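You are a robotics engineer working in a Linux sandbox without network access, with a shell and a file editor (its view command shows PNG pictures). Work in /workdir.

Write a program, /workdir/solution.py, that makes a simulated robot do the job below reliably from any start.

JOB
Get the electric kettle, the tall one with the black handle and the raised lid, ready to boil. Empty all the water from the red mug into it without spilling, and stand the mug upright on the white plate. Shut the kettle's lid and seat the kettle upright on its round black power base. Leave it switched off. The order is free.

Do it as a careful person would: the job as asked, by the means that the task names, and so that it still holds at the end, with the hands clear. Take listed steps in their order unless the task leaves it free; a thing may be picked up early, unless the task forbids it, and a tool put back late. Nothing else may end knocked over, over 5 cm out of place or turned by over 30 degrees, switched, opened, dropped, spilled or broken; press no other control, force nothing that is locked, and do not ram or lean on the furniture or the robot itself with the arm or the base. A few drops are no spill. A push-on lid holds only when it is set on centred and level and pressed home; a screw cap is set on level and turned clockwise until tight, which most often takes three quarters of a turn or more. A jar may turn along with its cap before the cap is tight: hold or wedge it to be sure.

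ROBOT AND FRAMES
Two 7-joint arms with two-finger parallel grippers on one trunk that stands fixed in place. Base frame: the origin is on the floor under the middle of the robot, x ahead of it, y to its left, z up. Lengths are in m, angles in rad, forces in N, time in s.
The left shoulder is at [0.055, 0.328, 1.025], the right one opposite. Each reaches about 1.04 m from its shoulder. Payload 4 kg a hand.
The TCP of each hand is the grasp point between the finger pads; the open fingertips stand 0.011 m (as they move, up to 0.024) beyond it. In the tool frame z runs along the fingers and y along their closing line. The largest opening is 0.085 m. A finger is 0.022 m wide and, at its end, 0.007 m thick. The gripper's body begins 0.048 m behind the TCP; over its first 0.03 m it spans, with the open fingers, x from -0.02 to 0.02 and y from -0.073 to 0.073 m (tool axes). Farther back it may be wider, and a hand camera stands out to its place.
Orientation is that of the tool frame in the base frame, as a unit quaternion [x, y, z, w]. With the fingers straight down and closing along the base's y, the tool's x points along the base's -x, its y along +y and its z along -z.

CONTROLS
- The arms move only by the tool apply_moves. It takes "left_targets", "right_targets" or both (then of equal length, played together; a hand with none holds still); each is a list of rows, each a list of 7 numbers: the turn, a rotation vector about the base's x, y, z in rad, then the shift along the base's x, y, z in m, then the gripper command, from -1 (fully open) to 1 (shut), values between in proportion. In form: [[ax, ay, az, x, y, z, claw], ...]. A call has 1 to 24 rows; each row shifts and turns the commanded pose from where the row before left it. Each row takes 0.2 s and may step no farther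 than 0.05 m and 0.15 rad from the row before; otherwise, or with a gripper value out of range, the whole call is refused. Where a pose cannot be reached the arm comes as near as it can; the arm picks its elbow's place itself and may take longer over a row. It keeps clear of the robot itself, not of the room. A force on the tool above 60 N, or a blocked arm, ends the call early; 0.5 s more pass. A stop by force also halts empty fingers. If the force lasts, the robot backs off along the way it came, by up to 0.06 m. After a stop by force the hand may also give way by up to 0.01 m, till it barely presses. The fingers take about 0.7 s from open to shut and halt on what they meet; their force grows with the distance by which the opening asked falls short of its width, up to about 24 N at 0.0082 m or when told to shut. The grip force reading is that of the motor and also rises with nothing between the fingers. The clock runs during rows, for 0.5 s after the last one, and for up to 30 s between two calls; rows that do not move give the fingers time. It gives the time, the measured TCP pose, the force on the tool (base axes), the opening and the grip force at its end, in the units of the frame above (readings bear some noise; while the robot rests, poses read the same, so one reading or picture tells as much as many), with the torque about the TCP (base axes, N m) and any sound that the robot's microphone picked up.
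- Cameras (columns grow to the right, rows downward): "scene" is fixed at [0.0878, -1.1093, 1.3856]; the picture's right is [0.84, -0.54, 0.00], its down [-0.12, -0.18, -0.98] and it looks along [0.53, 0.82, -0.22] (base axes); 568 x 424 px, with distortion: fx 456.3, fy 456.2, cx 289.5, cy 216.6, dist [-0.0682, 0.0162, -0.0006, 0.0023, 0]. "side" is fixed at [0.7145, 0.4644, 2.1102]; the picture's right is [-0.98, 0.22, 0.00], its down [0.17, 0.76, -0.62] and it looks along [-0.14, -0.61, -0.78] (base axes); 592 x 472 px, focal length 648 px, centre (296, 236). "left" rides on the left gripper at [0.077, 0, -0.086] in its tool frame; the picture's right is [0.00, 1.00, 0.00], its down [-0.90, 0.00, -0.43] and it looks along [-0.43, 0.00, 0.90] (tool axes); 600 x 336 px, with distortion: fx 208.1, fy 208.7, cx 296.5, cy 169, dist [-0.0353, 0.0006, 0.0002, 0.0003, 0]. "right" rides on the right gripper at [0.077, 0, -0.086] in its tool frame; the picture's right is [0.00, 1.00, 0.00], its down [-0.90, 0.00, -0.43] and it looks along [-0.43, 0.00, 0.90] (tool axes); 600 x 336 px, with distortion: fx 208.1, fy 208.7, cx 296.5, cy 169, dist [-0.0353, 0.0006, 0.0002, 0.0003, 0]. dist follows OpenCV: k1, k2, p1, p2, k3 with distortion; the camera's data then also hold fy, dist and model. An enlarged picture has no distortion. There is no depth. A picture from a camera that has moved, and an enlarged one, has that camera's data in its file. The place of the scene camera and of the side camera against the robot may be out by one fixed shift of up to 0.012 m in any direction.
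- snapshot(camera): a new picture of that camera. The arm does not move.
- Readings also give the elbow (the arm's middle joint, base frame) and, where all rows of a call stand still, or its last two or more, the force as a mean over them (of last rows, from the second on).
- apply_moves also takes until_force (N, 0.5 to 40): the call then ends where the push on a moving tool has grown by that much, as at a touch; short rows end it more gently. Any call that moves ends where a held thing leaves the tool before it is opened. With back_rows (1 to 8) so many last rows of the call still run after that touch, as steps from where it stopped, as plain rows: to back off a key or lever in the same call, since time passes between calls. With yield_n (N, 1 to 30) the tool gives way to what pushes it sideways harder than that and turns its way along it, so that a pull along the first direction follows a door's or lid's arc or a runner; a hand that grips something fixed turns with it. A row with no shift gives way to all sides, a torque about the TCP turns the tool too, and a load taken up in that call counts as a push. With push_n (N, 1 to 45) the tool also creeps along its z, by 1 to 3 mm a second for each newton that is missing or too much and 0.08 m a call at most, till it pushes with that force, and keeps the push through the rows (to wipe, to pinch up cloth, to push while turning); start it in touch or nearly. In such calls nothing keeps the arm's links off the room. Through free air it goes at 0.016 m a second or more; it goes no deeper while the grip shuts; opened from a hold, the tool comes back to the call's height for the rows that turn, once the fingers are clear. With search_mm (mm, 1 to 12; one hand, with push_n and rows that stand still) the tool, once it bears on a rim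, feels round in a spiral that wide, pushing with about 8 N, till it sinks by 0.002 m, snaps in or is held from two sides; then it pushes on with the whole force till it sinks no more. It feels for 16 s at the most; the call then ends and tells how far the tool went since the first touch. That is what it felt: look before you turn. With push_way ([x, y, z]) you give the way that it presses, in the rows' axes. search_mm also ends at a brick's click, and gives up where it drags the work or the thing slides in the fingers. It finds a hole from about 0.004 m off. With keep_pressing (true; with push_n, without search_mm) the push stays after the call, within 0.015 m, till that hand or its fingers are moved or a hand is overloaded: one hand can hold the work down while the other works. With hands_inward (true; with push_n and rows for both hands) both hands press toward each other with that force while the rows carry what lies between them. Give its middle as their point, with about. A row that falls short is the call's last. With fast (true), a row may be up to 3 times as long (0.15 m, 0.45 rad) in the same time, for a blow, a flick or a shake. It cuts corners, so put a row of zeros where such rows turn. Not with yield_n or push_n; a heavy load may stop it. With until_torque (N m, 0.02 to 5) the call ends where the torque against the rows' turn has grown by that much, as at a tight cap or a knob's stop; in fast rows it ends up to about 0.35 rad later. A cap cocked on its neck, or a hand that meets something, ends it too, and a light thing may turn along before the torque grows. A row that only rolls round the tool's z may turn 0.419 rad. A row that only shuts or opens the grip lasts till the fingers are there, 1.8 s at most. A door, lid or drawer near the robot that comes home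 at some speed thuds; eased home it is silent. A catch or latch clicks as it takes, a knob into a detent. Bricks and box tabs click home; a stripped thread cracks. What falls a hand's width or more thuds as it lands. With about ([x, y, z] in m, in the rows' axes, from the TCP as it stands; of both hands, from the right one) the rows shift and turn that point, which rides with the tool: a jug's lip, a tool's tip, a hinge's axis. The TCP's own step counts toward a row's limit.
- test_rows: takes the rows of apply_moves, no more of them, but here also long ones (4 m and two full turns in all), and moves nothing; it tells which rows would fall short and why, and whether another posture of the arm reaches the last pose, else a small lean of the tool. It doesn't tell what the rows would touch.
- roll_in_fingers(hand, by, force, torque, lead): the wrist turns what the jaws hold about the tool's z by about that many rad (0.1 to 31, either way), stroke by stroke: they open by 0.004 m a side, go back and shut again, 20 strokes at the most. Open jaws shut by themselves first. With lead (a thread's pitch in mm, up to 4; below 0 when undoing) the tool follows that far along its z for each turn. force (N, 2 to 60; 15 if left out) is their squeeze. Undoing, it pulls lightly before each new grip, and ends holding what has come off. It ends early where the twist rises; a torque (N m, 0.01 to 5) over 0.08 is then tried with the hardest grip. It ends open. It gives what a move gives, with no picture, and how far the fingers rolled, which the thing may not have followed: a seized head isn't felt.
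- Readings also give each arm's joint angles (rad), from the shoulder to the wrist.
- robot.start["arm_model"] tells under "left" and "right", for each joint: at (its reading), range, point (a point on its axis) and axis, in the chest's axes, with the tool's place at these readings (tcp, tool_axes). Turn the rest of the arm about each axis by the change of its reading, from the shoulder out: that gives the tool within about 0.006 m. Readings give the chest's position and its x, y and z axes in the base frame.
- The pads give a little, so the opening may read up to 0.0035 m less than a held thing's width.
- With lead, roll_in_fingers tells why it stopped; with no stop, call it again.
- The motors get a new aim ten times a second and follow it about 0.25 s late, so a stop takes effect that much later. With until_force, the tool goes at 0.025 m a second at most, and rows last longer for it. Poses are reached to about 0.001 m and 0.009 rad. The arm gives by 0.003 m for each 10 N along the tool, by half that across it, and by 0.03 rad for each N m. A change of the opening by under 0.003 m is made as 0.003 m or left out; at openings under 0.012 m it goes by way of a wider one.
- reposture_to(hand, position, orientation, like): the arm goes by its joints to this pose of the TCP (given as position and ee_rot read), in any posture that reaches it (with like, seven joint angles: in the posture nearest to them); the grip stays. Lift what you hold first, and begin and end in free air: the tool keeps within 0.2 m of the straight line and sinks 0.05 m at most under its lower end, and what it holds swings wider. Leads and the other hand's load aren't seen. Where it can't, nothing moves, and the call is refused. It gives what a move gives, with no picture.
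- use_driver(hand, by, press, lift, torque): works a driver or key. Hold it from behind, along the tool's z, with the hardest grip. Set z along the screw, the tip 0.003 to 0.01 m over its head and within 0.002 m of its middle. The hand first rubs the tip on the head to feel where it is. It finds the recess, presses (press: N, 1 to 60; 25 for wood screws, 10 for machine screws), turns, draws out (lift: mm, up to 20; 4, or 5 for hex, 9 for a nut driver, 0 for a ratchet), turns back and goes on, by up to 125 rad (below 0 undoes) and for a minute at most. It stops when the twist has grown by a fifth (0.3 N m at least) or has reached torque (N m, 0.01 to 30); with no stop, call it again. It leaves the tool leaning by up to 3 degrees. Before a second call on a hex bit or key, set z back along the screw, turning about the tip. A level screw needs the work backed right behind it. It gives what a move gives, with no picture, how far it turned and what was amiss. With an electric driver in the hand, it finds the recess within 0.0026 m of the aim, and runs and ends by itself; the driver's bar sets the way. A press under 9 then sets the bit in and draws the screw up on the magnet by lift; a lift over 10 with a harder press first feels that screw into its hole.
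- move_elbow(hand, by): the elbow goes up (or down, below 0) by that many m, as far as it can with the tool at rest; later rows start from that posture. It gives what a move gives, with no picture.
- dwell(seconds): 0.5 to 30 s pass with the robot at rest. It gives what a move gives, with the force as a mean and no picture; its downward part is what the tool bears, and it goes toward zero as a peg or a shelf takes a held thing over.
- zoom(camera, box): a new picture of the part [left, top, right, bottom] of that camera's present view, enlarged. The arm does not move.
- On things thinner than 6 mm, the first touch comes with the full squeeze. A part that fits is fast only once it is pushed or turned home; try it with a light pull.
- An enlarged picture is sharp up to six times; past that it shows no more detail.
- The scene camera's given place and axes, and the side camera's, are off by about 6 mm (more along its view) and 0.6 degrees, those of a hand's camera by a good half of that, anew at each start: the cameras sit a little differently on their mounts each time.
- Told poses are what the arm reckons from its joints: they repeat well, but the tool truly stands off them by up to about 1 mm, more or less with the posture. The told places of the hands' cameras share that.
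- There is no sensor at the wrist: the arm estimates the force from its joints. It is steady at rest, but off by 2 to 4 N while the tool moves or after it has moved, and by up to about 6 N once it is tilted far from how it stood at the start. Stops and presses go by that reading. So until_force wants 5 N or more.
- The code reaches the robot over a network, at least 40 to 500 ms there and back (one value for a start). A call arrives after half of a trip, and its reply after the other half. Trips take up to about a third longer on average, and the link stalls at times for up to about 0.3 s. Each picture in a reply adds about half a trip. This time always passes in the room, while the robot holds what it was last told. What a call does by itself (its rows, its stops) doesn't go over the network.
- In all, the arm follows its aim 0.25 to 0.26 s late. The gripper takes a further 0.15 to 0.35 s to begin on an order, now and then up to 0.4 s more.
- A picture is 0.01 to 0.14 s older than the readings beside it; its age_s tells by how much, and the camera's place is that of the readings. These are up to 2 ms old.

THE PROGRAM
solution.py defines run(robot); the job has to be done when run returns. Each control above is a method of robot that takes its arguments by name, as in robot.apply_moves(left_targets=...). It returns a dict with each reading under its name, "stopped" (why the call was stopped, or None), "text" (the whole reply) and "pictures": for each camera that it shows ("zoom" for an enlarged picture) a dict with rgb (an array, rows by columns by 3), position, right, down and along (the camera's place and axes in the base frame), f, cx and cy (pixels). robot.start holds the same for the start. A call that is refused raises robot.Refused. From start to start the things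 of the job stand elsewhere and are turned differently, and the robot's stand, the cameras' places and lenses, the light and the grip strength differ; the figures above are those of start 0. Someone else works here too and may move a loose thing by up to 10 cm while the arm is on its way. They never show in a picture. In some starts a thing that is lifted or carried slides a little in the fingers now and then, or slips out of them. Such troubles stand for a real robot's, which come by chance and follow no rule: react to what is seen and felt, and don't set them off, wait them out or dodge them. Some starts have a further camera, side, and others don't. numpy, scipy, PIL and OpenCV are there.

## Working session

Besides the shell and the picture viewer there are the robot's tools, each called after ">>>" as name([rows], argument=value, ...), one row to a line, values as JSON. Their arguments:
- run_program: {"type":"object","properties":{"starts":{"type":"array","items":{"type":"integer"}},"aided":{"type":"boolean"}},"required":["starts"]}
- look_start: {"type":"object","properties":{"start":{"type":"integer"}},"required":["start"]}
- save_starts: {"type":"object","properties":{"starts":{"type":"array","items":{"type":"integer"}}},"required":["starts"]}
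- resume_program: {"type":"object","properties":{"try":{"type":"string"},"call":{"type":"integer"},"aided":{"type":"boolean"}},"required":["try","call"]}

Start 0 reads:
time: 0.0
left_position: [0.3736, 0.3351, 1.1293]
left_ee_rot: [0.001, 1.0, 0.0, 0.0]
left_ft_force: [0.0, 0.0, 0.0]
left_wrist_torque: [0.0, 0.0, 0.0]
left_finger_gap: 0.0853
left_grasp_force: 0.1
left_joint angles: [-1.876, -0.304, -1.407, 1.567, -0.3, 1.621, -2.679]
left_elbow: [0.089, 0.201, 1.4239]
right_position: [0.3733, -0.3353, 1.1292]
right_ee_rot: [0.0, 1.0, 0.0, -0.001]
right_ft_force: [0.0, 0.0, 0.0]
right_wrist_torque: [0.0, 0.0, 0.0]
right_finger_gap: 0.0853
right_grasp_force: 0.2
right_joint angles: [1.408, -0.129, 1.295, 1.623, 0.124, 1.555, 3.023]
right_elbow: [0.0619, -0.3789, 1.443]
chest position: [0.0002, -0.0, 1.0248]
chest axes: [[1.0, 0.0, 0.0], [0.0, 1.0, 0.0], [0.0, 0.0, 1.0]]
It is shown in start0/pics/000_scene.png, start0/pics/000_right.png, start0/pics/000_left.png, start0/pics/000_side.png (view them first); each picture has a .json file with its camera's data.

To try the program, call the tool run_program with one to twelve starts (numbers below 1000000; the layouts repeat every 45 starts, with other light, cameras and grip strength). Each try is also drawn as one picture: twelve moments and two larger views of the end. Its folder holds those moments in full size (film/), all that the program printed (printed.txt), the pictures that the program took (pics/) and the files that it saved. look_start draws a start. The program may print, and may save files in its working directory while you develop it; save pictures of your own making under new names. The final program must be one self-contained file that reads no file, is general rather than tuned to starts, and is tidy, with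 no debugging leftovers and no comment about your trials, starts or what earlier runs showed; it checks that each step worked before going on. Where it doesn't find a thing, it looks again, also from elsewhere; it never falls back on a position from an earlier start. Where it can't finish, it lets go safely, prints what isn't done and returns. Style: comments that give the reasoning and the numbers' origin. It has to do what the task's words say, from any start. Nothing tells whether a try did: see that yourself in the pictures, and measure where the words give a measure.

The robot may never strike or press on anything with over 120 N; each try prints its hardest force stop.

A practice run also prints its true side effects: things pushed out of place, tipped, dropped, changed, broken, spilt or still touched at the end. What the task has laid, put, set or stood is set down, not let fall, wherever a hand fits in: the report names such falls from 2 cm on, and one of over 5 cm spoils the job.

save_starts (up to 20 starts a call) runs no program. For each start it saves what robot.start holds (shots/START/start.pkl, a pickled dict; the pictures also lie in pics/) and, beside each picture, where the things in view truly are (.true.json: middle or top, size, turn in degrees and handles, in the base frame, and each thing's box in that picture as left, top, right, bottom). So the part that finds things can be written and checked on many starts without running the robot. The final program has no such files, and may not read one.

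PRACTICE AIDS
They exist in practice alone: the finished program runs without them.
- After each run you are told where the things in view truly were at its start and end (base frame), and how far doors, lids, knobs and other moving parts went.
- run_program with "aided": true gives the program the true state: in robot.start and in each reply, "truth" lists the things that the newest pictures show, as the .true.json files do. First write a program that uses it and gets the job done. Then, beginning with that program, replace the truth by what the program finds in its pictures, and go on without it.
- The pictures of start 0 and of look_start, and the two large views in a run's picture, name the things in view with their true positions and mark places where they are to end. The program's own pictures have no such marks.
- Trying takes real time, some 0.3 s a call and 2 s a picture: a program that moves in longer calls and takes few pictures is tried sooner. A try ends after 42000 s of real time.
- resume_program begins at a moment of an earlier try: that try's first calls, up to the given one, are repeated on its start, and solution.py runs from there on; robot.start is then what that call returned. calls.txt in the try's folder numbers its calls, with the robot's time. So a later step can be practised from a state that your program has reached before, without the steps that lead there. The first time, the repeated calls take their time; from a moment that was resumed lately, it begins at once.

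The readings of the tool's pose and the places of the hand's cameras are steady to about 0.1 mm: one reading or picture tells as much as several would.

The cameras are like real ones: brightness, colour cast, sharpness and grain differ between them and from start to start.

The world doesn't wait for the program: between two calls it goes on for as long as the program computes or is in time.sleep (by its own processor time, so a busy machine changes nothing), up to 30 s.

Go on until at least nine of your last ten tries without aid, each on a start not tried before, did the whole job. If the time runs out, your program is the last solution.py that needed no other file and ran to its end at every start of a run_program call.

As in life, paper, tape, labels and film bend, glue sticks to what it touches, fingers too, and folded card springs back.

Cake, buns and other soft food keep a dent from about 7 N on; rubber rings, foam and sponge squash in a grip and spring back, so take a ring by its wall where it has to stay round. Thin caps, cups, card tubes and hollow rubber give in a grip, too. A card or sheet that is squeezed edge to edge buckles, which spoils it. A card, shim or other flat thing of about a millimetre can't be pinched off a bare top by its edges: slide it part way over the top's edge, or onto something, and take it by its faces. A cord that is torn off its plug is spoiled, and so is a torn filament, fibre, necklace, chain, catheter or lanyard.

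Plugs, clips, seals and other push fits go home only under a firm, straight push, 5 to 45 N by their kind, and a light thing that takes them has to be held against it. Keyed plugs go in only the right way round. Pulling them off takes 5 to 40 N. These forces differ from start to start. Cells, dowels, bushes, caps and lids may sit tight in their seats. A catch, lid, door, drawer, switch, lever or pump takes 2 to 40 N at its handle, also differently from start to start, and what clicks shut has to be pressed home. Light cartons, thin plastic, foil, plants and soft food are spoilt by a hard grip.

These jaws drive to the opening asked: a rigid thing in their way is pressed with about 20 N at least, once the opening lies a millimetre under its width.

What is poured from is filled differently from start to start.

```bash
cd /workdir; ls -laR . | head -50; for f in start0/pics/*.json; do echo $f; cat $f; echo; done; nproc; free -g; python3 -c "import cv2, scipy, numpy, PIL; print(cv2.__version__, scipy.__version__, numpy.__version__, PIL.__version__)"; pip list 2>/dev/null
```

```text
.:
total 16
drwxr-xr-x  4 agent agent 4096 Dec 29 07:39 .
drwxr-xr-x 22 root  root  4096 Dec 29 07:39 ..
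drwxr-xr-x  2 agent agent 4096 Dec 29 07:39 pics
drwxr-xr-x  3 agent agent 4096 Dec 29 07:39 start0

./pics:
total 8
drwxr-xr-x 2 agent agent 4096 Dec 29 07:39 .
drwxr-xr-x 4 agent agent 4096 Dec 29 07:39 ..

./start0:
total 12
drwxr-xr-x 3 agent agent 4096 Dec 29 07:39 .
drwxr-xr-x 4 agent agent 4096 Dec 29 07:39 ..
drwxr-xr-x 2 agent agent 4096 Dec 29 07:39 pics

./start0/pics:
total 1364
drwxr-xr-x 2 agent agent   4096 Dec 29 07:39 .
drwxr-xr-x 3 agent agent   4096 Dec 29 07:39 ..
-rw-r--r-- 1 agent agent    272 Jan  1  1970 000_left.json
-rw-r--r-- 1 agent agent 329222 Jan  1  1970 000_left.png
-rw-r--r-- 1 agent agent    274 Jan  1  1970 000_right.json
-rw-r--r-- 1 agent agent 295140 Jan  1  1970 000_right.png
-rw-r--r-- 1 agent agent    276 Jan  1  1970 000_scene.json
-rw-r--r-- 1 agent agent 315743 Jan  1  1970 000_scene.png
-rw-r--r-- 1 agent agent    198 Jan  1  1970 000_side.json
-rw-r--r-- 1 agent agent 418209 Jan  1  1970 000_side.png
start0/pics/000_left.json
{"position": [0.2969, 0.3361, 1.2148], "right": [0.0004, 1.0, -0.0], "down": [0.9027, -0.0003, 0.4303], "along": [0.4303, -0.0002, -0.9027], "f": 208.1, "cx": 296.5, "cy": 169.0, "fy": 208.7, "dist": [-0.0353, 0.0006, 0.0002, 0.0003, 0], "model": "radial", "age_s": 0.033}
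start0/pics/000_right.json
{"position": [0.2962, -0.3355, 1.2159], "right": [-0.0016, 1.0, 0.0001], "down": [0.9036, 0.0014, 0.4284], "along": [0.4284, 0.0007, -0.9036], "f": 208.1, "cx": 296.5, "cy": 169.0, "fy": 208.7, "dist": [-0.0353, 0.0006, 0.0002, 0.0003, 0], "model": "radial", "age_s": 0.052}
start0/pics/000_scene.json
{"position": [0.0878, -1.1093, 1.3856], "right": [0.8411, -0.5408, 0.0], "down": [-0.1168, -0.1817, -0.9764], "along": [0.528, 0.8213, -0.216], "f": 456.3, "cx": 289.5, "cy": 216.6, "fy": 456.2, "dist": [-0.0682, 0.0162, -0.0006, 0.0023, 0], "model": "radial", "age_s": 0.099}
start0/pics/000_side.json
{"position": [0.7145, 0.4644, 2.1102], "right": [-0.9762, 0.2171, 0.0], "down": [0.1698, 0.7635, -0.6231], "along": [-0.1353, -0.6082, -0.7822], "f": 648.4, "cx": 296.0, "cy": 236.0, "age_s": 0.066}
2
               total        used        free      shared  buff/cache   available
Mem:               3           0           3           0           0           3
Swap:              0           0           0
4.12.0 1.16.1 2.3.5 12.3.0
```

View /workdir/start0/pics/000_scene.png

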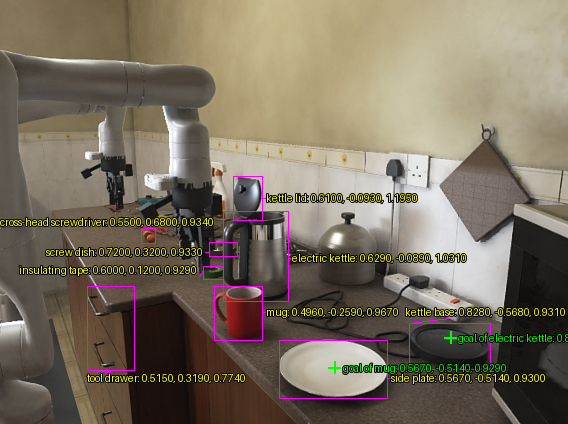

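View /workdir/start0/pics/000_side.png

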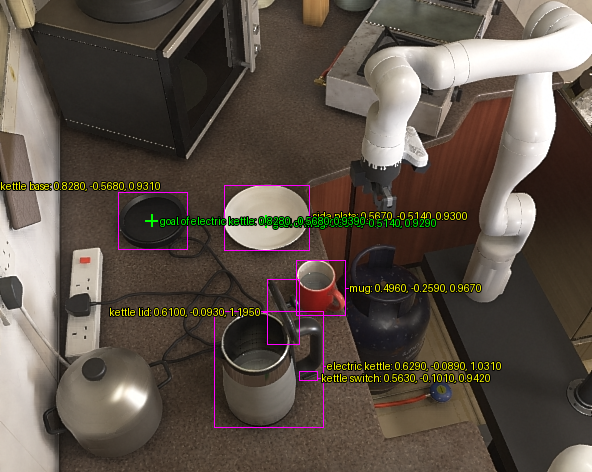

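View /workdir/start0/pics/000_left.png

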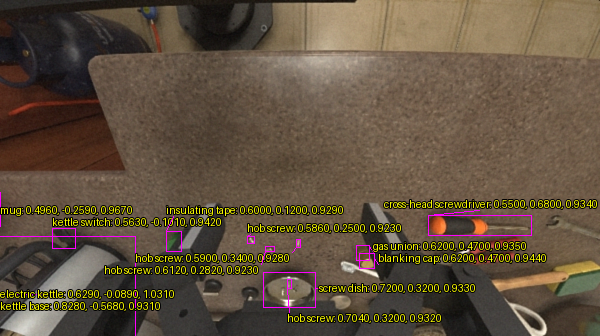

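View /workdir/start0/pics/000_right.png

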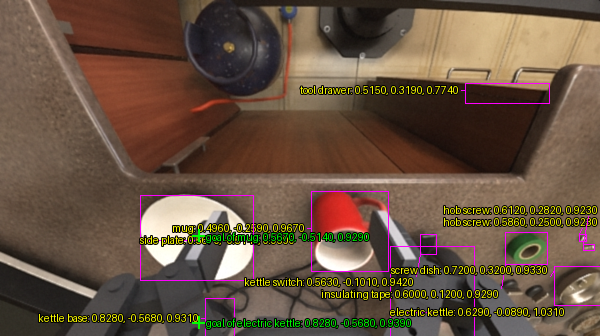

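>>> save_starts(starts=[0,1,2,3,4,5,6,7,8,9,10,11,12,13,14,15,16,17,18,19])

```text
shots/0: start.pkl, pics/000_scene.true.json, pics/000_right.true.json, pics/000_left.true.json, pics/000_side.true.json
shots/1: start.pkl, pics/000_scene.true.json, pics/000_right.true.json, pics/000_left.true.json, pics/000_side.true.json
shots/2: start.pkl, pics/000_scene.true.json, pics/000_right.true.json, pics/000_left.true.json, pics/000_side.true.json
shots/3: start.pkl, pics/000_scene.true.json, pics/000_right.true.json, pics/000_left.true.json, pics/000_side.true.json
shots/4: start.pkl, pics/000_scene.true.json, pics/000_right.true.json, pics/000_left.true.json, pics/000_side.true.json
shots/5: start.pkl, pics/000_scene.true.json, pics/000_right.true.json, pics/000_left.true.json, pics/000_side.true.json
shots/6: start.pkl, pics/000_scene.true.json, pics/000_right.true.json, pics/000_left.true.json, pics/000_side.true.json
shots/7: start.pkl, pics/000_scene.true.json, pics/000_right.true.json, pics/000_left.true.json, pics/000_side.true.json
shots/8: start.pkl, pics/000_scene.true.json, pics/000_right.true.json, pics/000_left.true.json, pics/000_side.true.json
shots/9: start.pkl, pics/000_scene.true.json, pics/000_right.true.json, pics/000_left.true.json, pics/000_side.true.json
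shots/10: start.pkl, pics/000_scene.true.json, pics/000_right.true.json, pics/000_left.true.json, pics/000_side.true.json
shots/11: start.pkl, pics/000_scene.true.json, pics/000_right.true.json, pics/000_left.true.json, pics/000_side.true.json
shots/12: start.pkl, pics/000_scene.true.json, pics/000_right.true.json, pics/000_left.true.json, pics/000_side.true.json
shots/13: start.pkl, pics/000_scene.true.json, pics/000_right.true.json, pics/000_left.true.json, pics/000_side.true.json
shots/14: start.pkl, pics/000_scene.true.json, pics/000_right.true.json, pics/000_left.true.json, pics/000_side.true.json
shots/15: start.pkl, pics/000_scene.true.json, pics/000_right.true.json, pics/000_left.true.json, pics/000_side.true.json
shots/16: start.pkl, pics/000_scene.true.json, pics/000_right.true.json, pics/000_left.true.json, pics/000_side.true.json
shots/17: start.pkl, pics/000_scene.true.json, pics/000_right.true.json, pics/000_left.true.json, pics/000_side.true.json
shots/18: start.pkl, pics/000_scene.true.json, pics/000_right.true.json, pics/000_left.true.json, pics/000_side.true.json
shots/19: start.pkl, pics/000_scene.true.json, pics/000_right.true.json, pics/000_left.true.json, pics/000_side.true.json
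```

```bash
cd /workdir; ls -R shots/0; cat shots/0/pics/000_scene.true.json; echo; cat shots/0/pics/000_side.true.json; python3 -c "
import pickle
d=pickle.load(open('shots/0/start.pkl','rb'))
for k,v in d.items():
    if k=='pictures':
        for c,p in v.items(): print(c,{a:(b if a!='rgb' else b.shape) for a,b in p.items()})
    else: print(k,':',v)
"
```

```text
shots/0:
pics
start.pkl

shots/0/pics:
000_left.json
000_left.png
000_left.true.json
000_right.json
000_right.png
000_right.true.json
000_scene.json
000_scene.png
000_scene.true.json
000_side.json
000_side.png
000_side.true.json
{"time_s": 0.0, "things": [{"name": "mug", "centre": [0.496, -0.259, 0.967], "size": [0.116, 0.078, 0.095], "yaw": 126.0, "tilt": 0, "foot_top_z": [0.92, 1.015], "handles": [[0.465, -0.215, 0.975]], "box": [214, 286, 262, 340]}, {"name": "electric kettle", "centre": [0.629, -0.089, 1.031], "size": [0.2, 0.133, 0.221], "yaw": -170.0, "tilt": 0, "foot_top_z": [0.92, 1.141], "handles": [[0.549, -0.103, 1.045]], "box": [223, 211, 288, 301]}, {"name": "side plate", "centre": [0.567, -0.514, 0.93], "size": [0.2, 0.197, 0.02], "yaw": 83.0, "tilt": 0, "foot_top_z": [0.92, 0.94], "box": [279, 340, 387, 398]}, {"name": "kettle lid", "centre": [0.61, -0.093, 1.195], "handles": [[0.589, -0.096, 1.214]], "moves": "turns", "axis": [0.17, -0.99, 0.0], "pivot": [0.602, -0.094, 1.139], "now": 81.9, "shut_open": [0.0, 82.0], "box": [233, 176, 262, 220]}, {"name": "kettle base", "centre": [0.828, -0.568, 0.931], "size": [0.156, 0.156, 0.023], "yaw": -83.0, "tilt": 0, "foot_top_z": [0.92, 0.943], "box": [409, 323, 490, 369]}, {"name": "hob screw", "centre": [0.59, 0.34, 0.928], "size": [0.01, 0.008, 0.016], "yaw": -90.0, "tilt": 0, "foot_top_z": [0.92, 0.936]}, {"name": "hob screw", "centre": [0.586,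 0.25, 0.923], "size": [0.01, 0.008, 0.016], "yaw": -87.0, "tilt": 100, "foot_top_z": [0.916, 0.931]}, {"name": "hob screw", "centre": [0.612, 0.282, 0.923], "size": [0.01, 0.008, 0.016], "yaw": 47.0, "tilt": 100, "foot_top_z": [0.916, 0.931]}, {"name": "blanking cap", "centre": [0.62, 0.47, 0.944], "size": [0.025, 0.025, 0.016], "yaw": -90.0, "tilt": 0, "foot_top_z": [0.936, 0.952]}, {"name": "gas union", "centre": [0.62, 0.47, 0.935], "size": [0.034, 0.029, 0.03], "yaw": -90.0, "tilt": 0, "foot_top_z": [0.92, 0.95]}, {"name": "kettle switch", "centre": [0.563, -0.101, 0.942], "handles": [[0.558, -0.102, 0.946]], "moves": "turns", "axis": [0.17, -0.99, 0.0], "pivot": [0.602, -0.094, 0.942], "now": -0.0, "shut_open": [0.0, 14.0]}, {"name": "insulating tape", "centre": [0.6, 0.12, 0.929], "size": [0.062, 0.062, 0.019], "yaw": -90.0, "tilt": 0, "foot_top_z": [0.92, 0.939], "box": [203, 266, 223, 279]}, {"name": "tool drawer", "centre": [0.515, 0.319, 0.774], "handles": [[0.274, 0.32, 0.816]], "moves": "slides", "axis": [-1.0, 0.0, 0.0], "now": 0.0, "shut_open": [0.0, 0.42], "box": [87, 286, 134, 370]}, {"name": "hob screw", "centre": [0.704, 0.32, 0.932], "size": [0.01, 0.008, 0.016], "yaw": -90.0, "tilt": 0, "foot_top_z": [0.924, 0.94]}, {"name": "cross-head screwdriver", "centre": [0.55, 0.68, 0.934], "size": [0.2, 0.028, 0.032], "yaw": 86.0, "tilt": 30, "foot_top_z": [0.913, 0.955], "handles": [[0.547, 0.631, 0.934]], "box": [141, 228, 155, 243]}, {"name": "screw dish", "centre": [0.72, 0.32, 0.933], "size": [0.11, 0.107, 0.026], "yaw": -90.0, "tilt": 0, "foot_top_z": [0.92, 0.946], "box": [209, 242, 237, 256]}]}
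{"time_s": 0.0, "things": [{"name": "mug", "centre": [0.496, -0.259, 0.967], "size": [0.116, 0.078, 0.095], "yaw": 126.0, "tilt": 0, "foot_top_z": [0.92, 1.015], "handles": [[0.465, -0.215, 0.975]], "box": [296, 260, 345, 315]}, {"name": "electric kettle", "centre": [0.629, -0.089, 1.031], "size": [0.2, 0.133, 0.221], "yaw": -170.0, "tilt": 0, "foot_top_z": [0.92, 1.141], "handles": [[0.549, -0.103, 1.045]], "box": [214, 311, 323, 427]}, {"name": "side plate", "centre": [0.567, -0.514, 0.93], "size": [0.2, 0.197, 0.02], "yaw": 83.0, "tilt": 0, "foot_top_z": [0.92, 0.94], "box": [224, 185, 309, 250]}, {"name": "kettle lid", "centre": [0.61, -0.093, 1.195], "handles": [[0.589, -0.096, 1.214]], "moves": "turns", "axis": [0.17, -0.99, 0.0], "pivot": [0.602, -0.094, 1.139], "now": 81.9, "shut_open": [0.0, 82.0], "box": [267, 279, 299, 344]}, {"name": "kettle base", "centre": [0.828, -0.568, 0.931], "size": [0.156, 0.156, 0.023], "yaw": -83.0, "tilt": 0, "foot_top_z": [0.92, 0.943], "box": [118, 192, 187, 249]}, {"name": "hob screw", "centre": [0.59, 0.34, 0.928], "size": [0.01, 0.008, 0.016], "yaw": -90.0, "tilt": 0, "foot_top_z": [0.92, 0.936]}, {"name": "hob screw", "centre": [0.586, 0.25, 0.923], "size": [0.01, 0.008, 0.016], "yaw": -87.0, "tilt": 100, "foot_top_z": [0.916, 0.931]}, {"name": "hob screw", "centre": [0.612, 0.282, 0.923], "size": [0.01, 0.008, 0.016], "yaw": 47.0, "tilt": 100, "foot_top_z": [0.916, 0.931]}, {"name": "blanking cap", "centre": [0.62, 0.47, 0.944], "size": [0.025, 0.025, 0.016], "yaw": -90.0, "tilt": 0, "foot_top_z": [0.936, 0.952]}, {"name": "gas union", "centre": [0.62, 0.47, 0.935], "size": [0.034, 0.029, 0.03], "yaw": -90.0, "tilt": 0, "foot_top_z": [0.92, 0.95]}, {"name": "kettle switch", "centre": [0.563, -0.101, 0.942], "handles": [[0.558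, -0.102, 0.946]], "moves": "turns", "axis": [0.17, -0.99, 0.0], "pivot": [0.602, -0.094, 0.942], "now": -0.0, "shut_open": [0.0, 14.0], "box": [299, 371, 317, 380]}, {"name": "insulating tape", "centre": [0.6, 0.12, 0.929], "size": [0.062, 0.062, 0.019], "yaw": -90.0, "tilt": 0, "foot_top_z": [0.92, 0.939]}, {"name": "tool drawer", "centre": [0.515, 0.319, 0.774], "handles": [[0.274, 0.32, 0.816]], "moves": "slides", "axis": [-1.0, 0.0, 0.0], "now": 0.0, "shut_open": [0.0, 0.42]}, {"name": "hob screw", "centre": [0.704, 0.32, 0.932], "size": [0.01, 0.008, 0.016], "yaw": -90.0, "tilt": 0, "foot_top_z": [0.924, 0.94]}, {"name": "cross-head screwdriver", "centre": [0.55, 0.68, 0.934], "size": [0.2, 0.028, 0.032], "yaw": 86.0, "tilt": 30, "foot_top_z": [0.913, 0.955], "handles": [[0.547, 0.631, 0.934]]}, {"name": "screw dish", "centre": [0.72, 0.32, 0.933], "size": [0.11, 0.107, 0.026], "yaw": -90.0, "tilt": 0, "foot_top_z": [0.92, 0.946]}]}stopped : None
text : time: 0.0
left_position: [0.3736, 0.3351, 1.1293]
left_ee_rot: [0.001, 1.0, 0.0, 0.0]
left_ft_force: [0.0, 0.0, 0.0]
left_wrist_torque: [0.0, 0.0, 0.0]
left_finger_gap: 0.0853
left_grasp_force: 0.1
left_joint angles: [-1.876, -0.304, -1.407, 1.567, -0.3, 1.621, -2.679]
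left_elbow: [0.089, 0.201, 1.4239]
right_position: [0.3733, -0.3353, 1.1292]
right_ee_rot: [0.0, 1.0, 0.0, -0.001]
right_ft_force: [0.0, 0.0, 0.0]
right_wrist_torque: [0.0, 0.0, 0.0]
right_finger_gap: 0.0853
right_grasp_force: 0.2
right_joint angles: [1.408, -0.129, 1.295, 1.623, 0.124, 1.555, 3.023]
right_elbow: [0.0619, -0.3789, 1.443]
chest position: [0.0002, -0.0, 1.0248]
chest axes: [[1.0, 0.0, 0.0], [0.0, 1.0, 0.0], [0.0, 0.0, 1.0]]
time : 0.0
left_position : [0.3736, 0.3351, 1.1293]
left_ee_rot : [0.001, 1.0, 0.0, 0.0]
left_ft_force : [0.0, 0.0, 0.0]
left_wrist_torque : [0.0, 0.0, 0.0]
left_finger_gap : 0.0853
left_grasp_force : 0.1
left_joint angles : [-1.876, -0.304, -1.407, 1.567, -0.3, 1.621, -2.679]
left_elbow : [0.089, 0.201, 1.4239]
right_position : [0.3733, -0.3353, 1.1292]
right_ee_rot : [0.0, 1.0, 0.0, -0.001]
right_ft_force : [0.0, 0.0, 0.0]
right_wrist_torque : [0.0, 0.0, 0.0]
right_finger_gap : 0.0853
right_grasp_force : 0.2
right_joint angles : [1.408, -0.129, 1.295, 1.623, 0.124, 1.555, 3.023]
right_elbow : [0.0619, -0.3789, 1.443]
chest position : [0.0002, -0.0, 1.0248]
chest axes : [[1.0, 0.0, 0.0], [0.0, 1.0, 0.0], [0.0, 0.0, 1.0]]
scene {'position': array([ 0.0878, -1.1093,  1.3856]), 'right': array([ 0.8411, -0.5408,  0.    ]), 'down': array([-0.1168, -0.1817, -0.9764]), 'along': array([ 0.528 ,  0.8213, -0.216 ]), 'f': 456.3, 'cx': 289.5, 'cy': 216.6, 'fy': 456.2, 'dist': array([-0.0682,  0.0162, -0.0006,  0.0023,  0.    ]), 'model': 'radial', 'age_s': 0.099, 'rgb': (424, 568, 3)}
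right {'position': array([ 0.2962, -0.3355,  1.2159]), 'right': array([-1.6e-03,  1.0e+00,  1.0e-04]), 'down': array([0.9036, 0.0014, 0.4284]), 'along': array([ 4.284e-01,  7.000e-04, -9.036e-01]), 'f': 208.1, 'cx': 296.5, 'cy': 169.0, 'fy': 208.7, 'dist': array([-0.0353,  0.0006,  0.0002,  0.0003,  0.    ]), 'model': 'radial', 'age_s': 0.052, 'rgb': (336, 600, 3)}
left {'position': array([0.2969, 0.3361, 1.2148]), 'right': array([ 4.e-04,  1.e+00, -0.e+00]), 'down': array([ 9.027e-01, -3.000e-04,  4.303e-01]), 'along': array([ 4.303e-01, -2.000e-04, -9.027e-01]), 'f': 208.1, 'cx': 296.5, 'cy': 169.0, 'fy': 208.7, 'dist': array([-0.0353,  0.0006,  0.0002,  0.0003,  0.    ]), 'model': 'radial', 'age_s': 0.033, 'rgb': (336, 600, 3)}
side {'position': array([0.7145, 0.4644, 2.1102]), 'right': array([-0.9762,  0.2171,  0.    ]), 'down': array([ 0.1698,  0.7635, -0.6231]), 'along': array([-0.1353, -0.6082, -0.7822]), 'f': 648.4, 'cx': 296.0, 'cy': 236.0, 'age_s': 0.066, 'rgb': (472, 592, 3)}
arm_model : {'left': {'at': [-1.87553, -0.30386, -1.40621, 1.568, -0.30037, 1.62176, -2.67838], 'range': [[-3.05433, 3.05433], [-2.19911, 2.19911], [-3.05433, 3.05433], [0.03491, 2.53073], [-3.05433, 3.05433], [-2.04204, 2.04204], [-3.05433, 3.05433]], 'point': [[0.06, 0.33, -0.1284], [0.0549, 0.3284, 0.0], [0.0677, 0.2664, 0.2007], [0.0894, 0.201, 0.3996], [0.2786, 0.2882, 0.4085], [0.3734, 0.3351, 0.414], [0.3736, 0.3349, 0.2465]], 'axis': [[0.0, 0.0, -1.0], [-0.9539, -0.3001, 0.0], [0.0898, -0.2854, 0.9542], [-0.4387, 0.8488, 0.2952], [0.8944, 0.4443, 0.0517], [-0.4449, 0.8956, -0.0003], [0.0008, 0.0001, -1.0]], 'slides': [False, False, False, False, False, False, False], 'tcp': [0.3737, 0.335, 0.1045], 'tool_axes': [[-1.0, 0.0021, -0.0008], [0.0021, 1.0, 0.0001], [0.0008, 0.0001, -1.0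]]}, 'right': {'at': [1.40883, -0.12863, 1.29486, 1.62228, 0.12374, 1.55561, 3.02326], 'range': [[-3.05433, 3.05433], [-2.19911, 2.19911], [-3.05433, 3.05433], [0.03491, 2.53073], [-3.05433, 3.05433], [-2.04204, 2.04204], [-3.05433, 3.05433]], 'point': [[0.06, -0.33, -0.1284], [0.0653, -0.3309, 0.0], [0.0672, -0.3585, 0.2086], [0.0622, -0.3789, 0.4181], [0.2684, -0.348, 0.4155], [0.3735, -0.3354, 0.4138], [0.3733, -0.3352, 0.2463]], 'axis': [[0.0, 0.0, 1.0], [-0.9869, 0.1612, 0.0], [0.0207, 0.1266, -0.9917], [-0.115, 0.9857, 0.1234], [-0.9929, -0.1178, 0.0162], [-0.1179, 0.993, 0.0001], [0.0011, 0.0001, 1.0]], 'slides': [False, False, False, False, False, False, False], 'tcp': [0.3732, -0.3352, 0.1043], 'tool_axes': [[-1.0, 0.0002, 0.0011], [0.0002, 1.0, -0.0001], [-0.0011, -0.0001, -1.0]]}}
```

>>> save_starts(starts=[20,21,22,23,24,25,26,27,28,29,30,31,32,33,34,35,36,37,38,39])

```text
shots/20: start.pkl, pics/000_scene.true.json, pics/000_right.true.json, pics/000_left.true.json, pics/000_side.true.json
shots/21: start.pkl, pics/000_scene.true.json, pics/000_right.true.json, pics/000_left.true.json, pics/000_side.true.json
shots/22: start.pkl, pics/000_scene.true.json, pics/000_right.true.json, pics/000_left.true.json, pics/000_side.true.json
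shots/23: start.pkl, pics/000_scene.true.json, pics/000_right.true.json, pics/000_left.true.json, pics/000_side.true.json
shots/24: start.pkl, pics/000_scene.true.json, pics/000_right.true.json, pics/000_left.true.json, pics/000_side.true.json
shots/25: start.pkl, pics/000_scene.true.json, pics/000_right.true.json, pics/000_left.true.json, pics/000_side.true.json
shots/26: start.pkl, pics/000_scene.true.json, pics/000_right.true.json, pics/000_left.true.json, pics/000_side.true.json
shots/27: start.pkl, pics/000_scene.true.json, pics/000_right.true.json, pics/000_left.true.json, pics/000_side.true.json
shots/28: start.pkl, pics/000_scene.true.json, pics/000_right.true.json, pics/000_left.true.json, pics/000_side.true.json
shots/29: start.pkl, pics/000_scene.true.json, pics/000_right.true.json, pics/000_left.true.json, pics/000_side.true.json
shots/30: start.pkl, pics/000_scene.true.json, pics/000_right.true.json, pics/000_left.true.json, pics/000_side.true.json
shots/31: start.pkl, pics/000_scene.true.json, pics/000_right.true.json, pics/000_left.true.json, pics/000_side.true.json
shots/32: start.pkl, pics/000_scene.true.json, pics/000_right.true.json, pics/000_left.true.json, pics/000_side.true.json
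shots/33: start.pkl, pics/000_scene.true.json, pics/000_right.true.json, pics/000_left.true.json, pics/000_side.true.json
shots/34: start.pkl, pics/000_scene.true.json, pics/000_right.true.json, pics/000_left.true.json, pics/000_side.true.json
shots/35: start.pkl, pics/000_scene.true.json, pics/000_right.true.json, pics/000_left.true.json, pics/000_side.true.json
shots/36: start.pkl, pics/000_scene.true.json, pics/000_right.true.json, pics/000_left.true.json, pics/000_side.true.json
shots/37: start.pkl, pics/000_scene.true.json, pics/000_right.true.json, pics/000_left.true.json, pics/000_side.true.json
shots/38: start.pkl, pics/000_scene.true.json, pics/000_right.true.json, pics/000_left.true.json, pics/000_side.true.json
shots/39: start.pkl, pics/000_scene.true.json, pics/000_right.true.json, pics/000_left.true.json, pics/000_side.true.json
```

>>> save_starts(starts=[40,41,42,43,44,45,46,47,48,49,50,51,52,53,54,55,56,57,58,59])

```text
shots/40: start.pkl, pics/000_scene.true.json, pics/000_right.true.json, pics/000_left.true.json, pics/000_side.true.json
shots/41: start.pkl, pics/000_scene.true.json, pics/000_right.true.json, pics/000_left.true.json, pics/000_side.true.json
shots/42: start.pkl, pics/000_scene.true.json, pics/000_right.true.json, pics/000_left.true.json, pics/000_side.true.json
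shots/43: start.pkl, pics/000_scene.true.json, pics/000_right.true.json, pics/000_left.true.json, pics/000_side.true.json
shots/44: start.pkl, pics/000_scene.true.json, pics/000_right.true.json, pics/000_left.true.json, pics/000_side.true.json
shots/45: start.pkl, pics/000_scene.true.json, pics/000_right.true.json, pics/000_left.true.json, pics/000_side.true.json
shots/46: start.pkl, pics/000_scene.true.json, pics/000_right.true.json, pics/000_left.true.json, pics/000_side.true.json
shots/47: start.pkl, pics/000_scene.true.json, pics/000_right.true.json, pics/000_left.true.json, pics/000_side.true.json
shots/48: start.pkl, pics/000_scene.true.json, pics/000_right.true.json, pics/000_left.true.json, pics/000_side.true.json
shots/49: start.pkl, pics/000_scene.true.json, pics/000_right.true.json, pics/000_left.true.json, pics/000_side.true.json
shots/50: start.pkl, pics/000_scene.true.json, pics/000_right.true.json, pics/000_left.true.json, pics/000_side.true.json
shots/51: start.pkl, pics/000_scene.true.json, pics/000_right.true.json, pics/000_left.true.json, pics/000_side.true.json
shots/52: start.pkl, pics/000_scene.true.json, pics/000_right.true.json, pics/000_left.true.json, pics/000_side.true.json
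shots/53: start.pkl, pics/000_scene.true.json, pics/000_right.true.json, pics/000_left.true.json, pics/000_side.true.json
shots/54: start.pkl, pics/000_scene.true.json, pics/000_right.true.json, pics/000_left.true.json, pics/000_side.true.json
shots/55: start.pkl, pics/000_scene.true.json, pics/000_right.true.json, pics/000_left.true.json, pics/000_side.true.json
shots/56: start.pkl, pics/000_scene.true.json, pics/000_right.true.json, pics/000_left.true.json, pics/000_side.true.json
shots/57: start.pkl, pics/000_scene.true.json, pics/000_right.true.json, pics/000_left.true.json, pics/000_side.true.json
shots/58: start.pkl, pics/000_scene.true.json, pics/000_right.true.json, pics/000_left.true.json, pics/000_side.true.json
shots/59: start.pkl, pics/000_scene.true.json, pics/000_right.true.json, pics/000_left.true.json, pics/000_side.true.json
```

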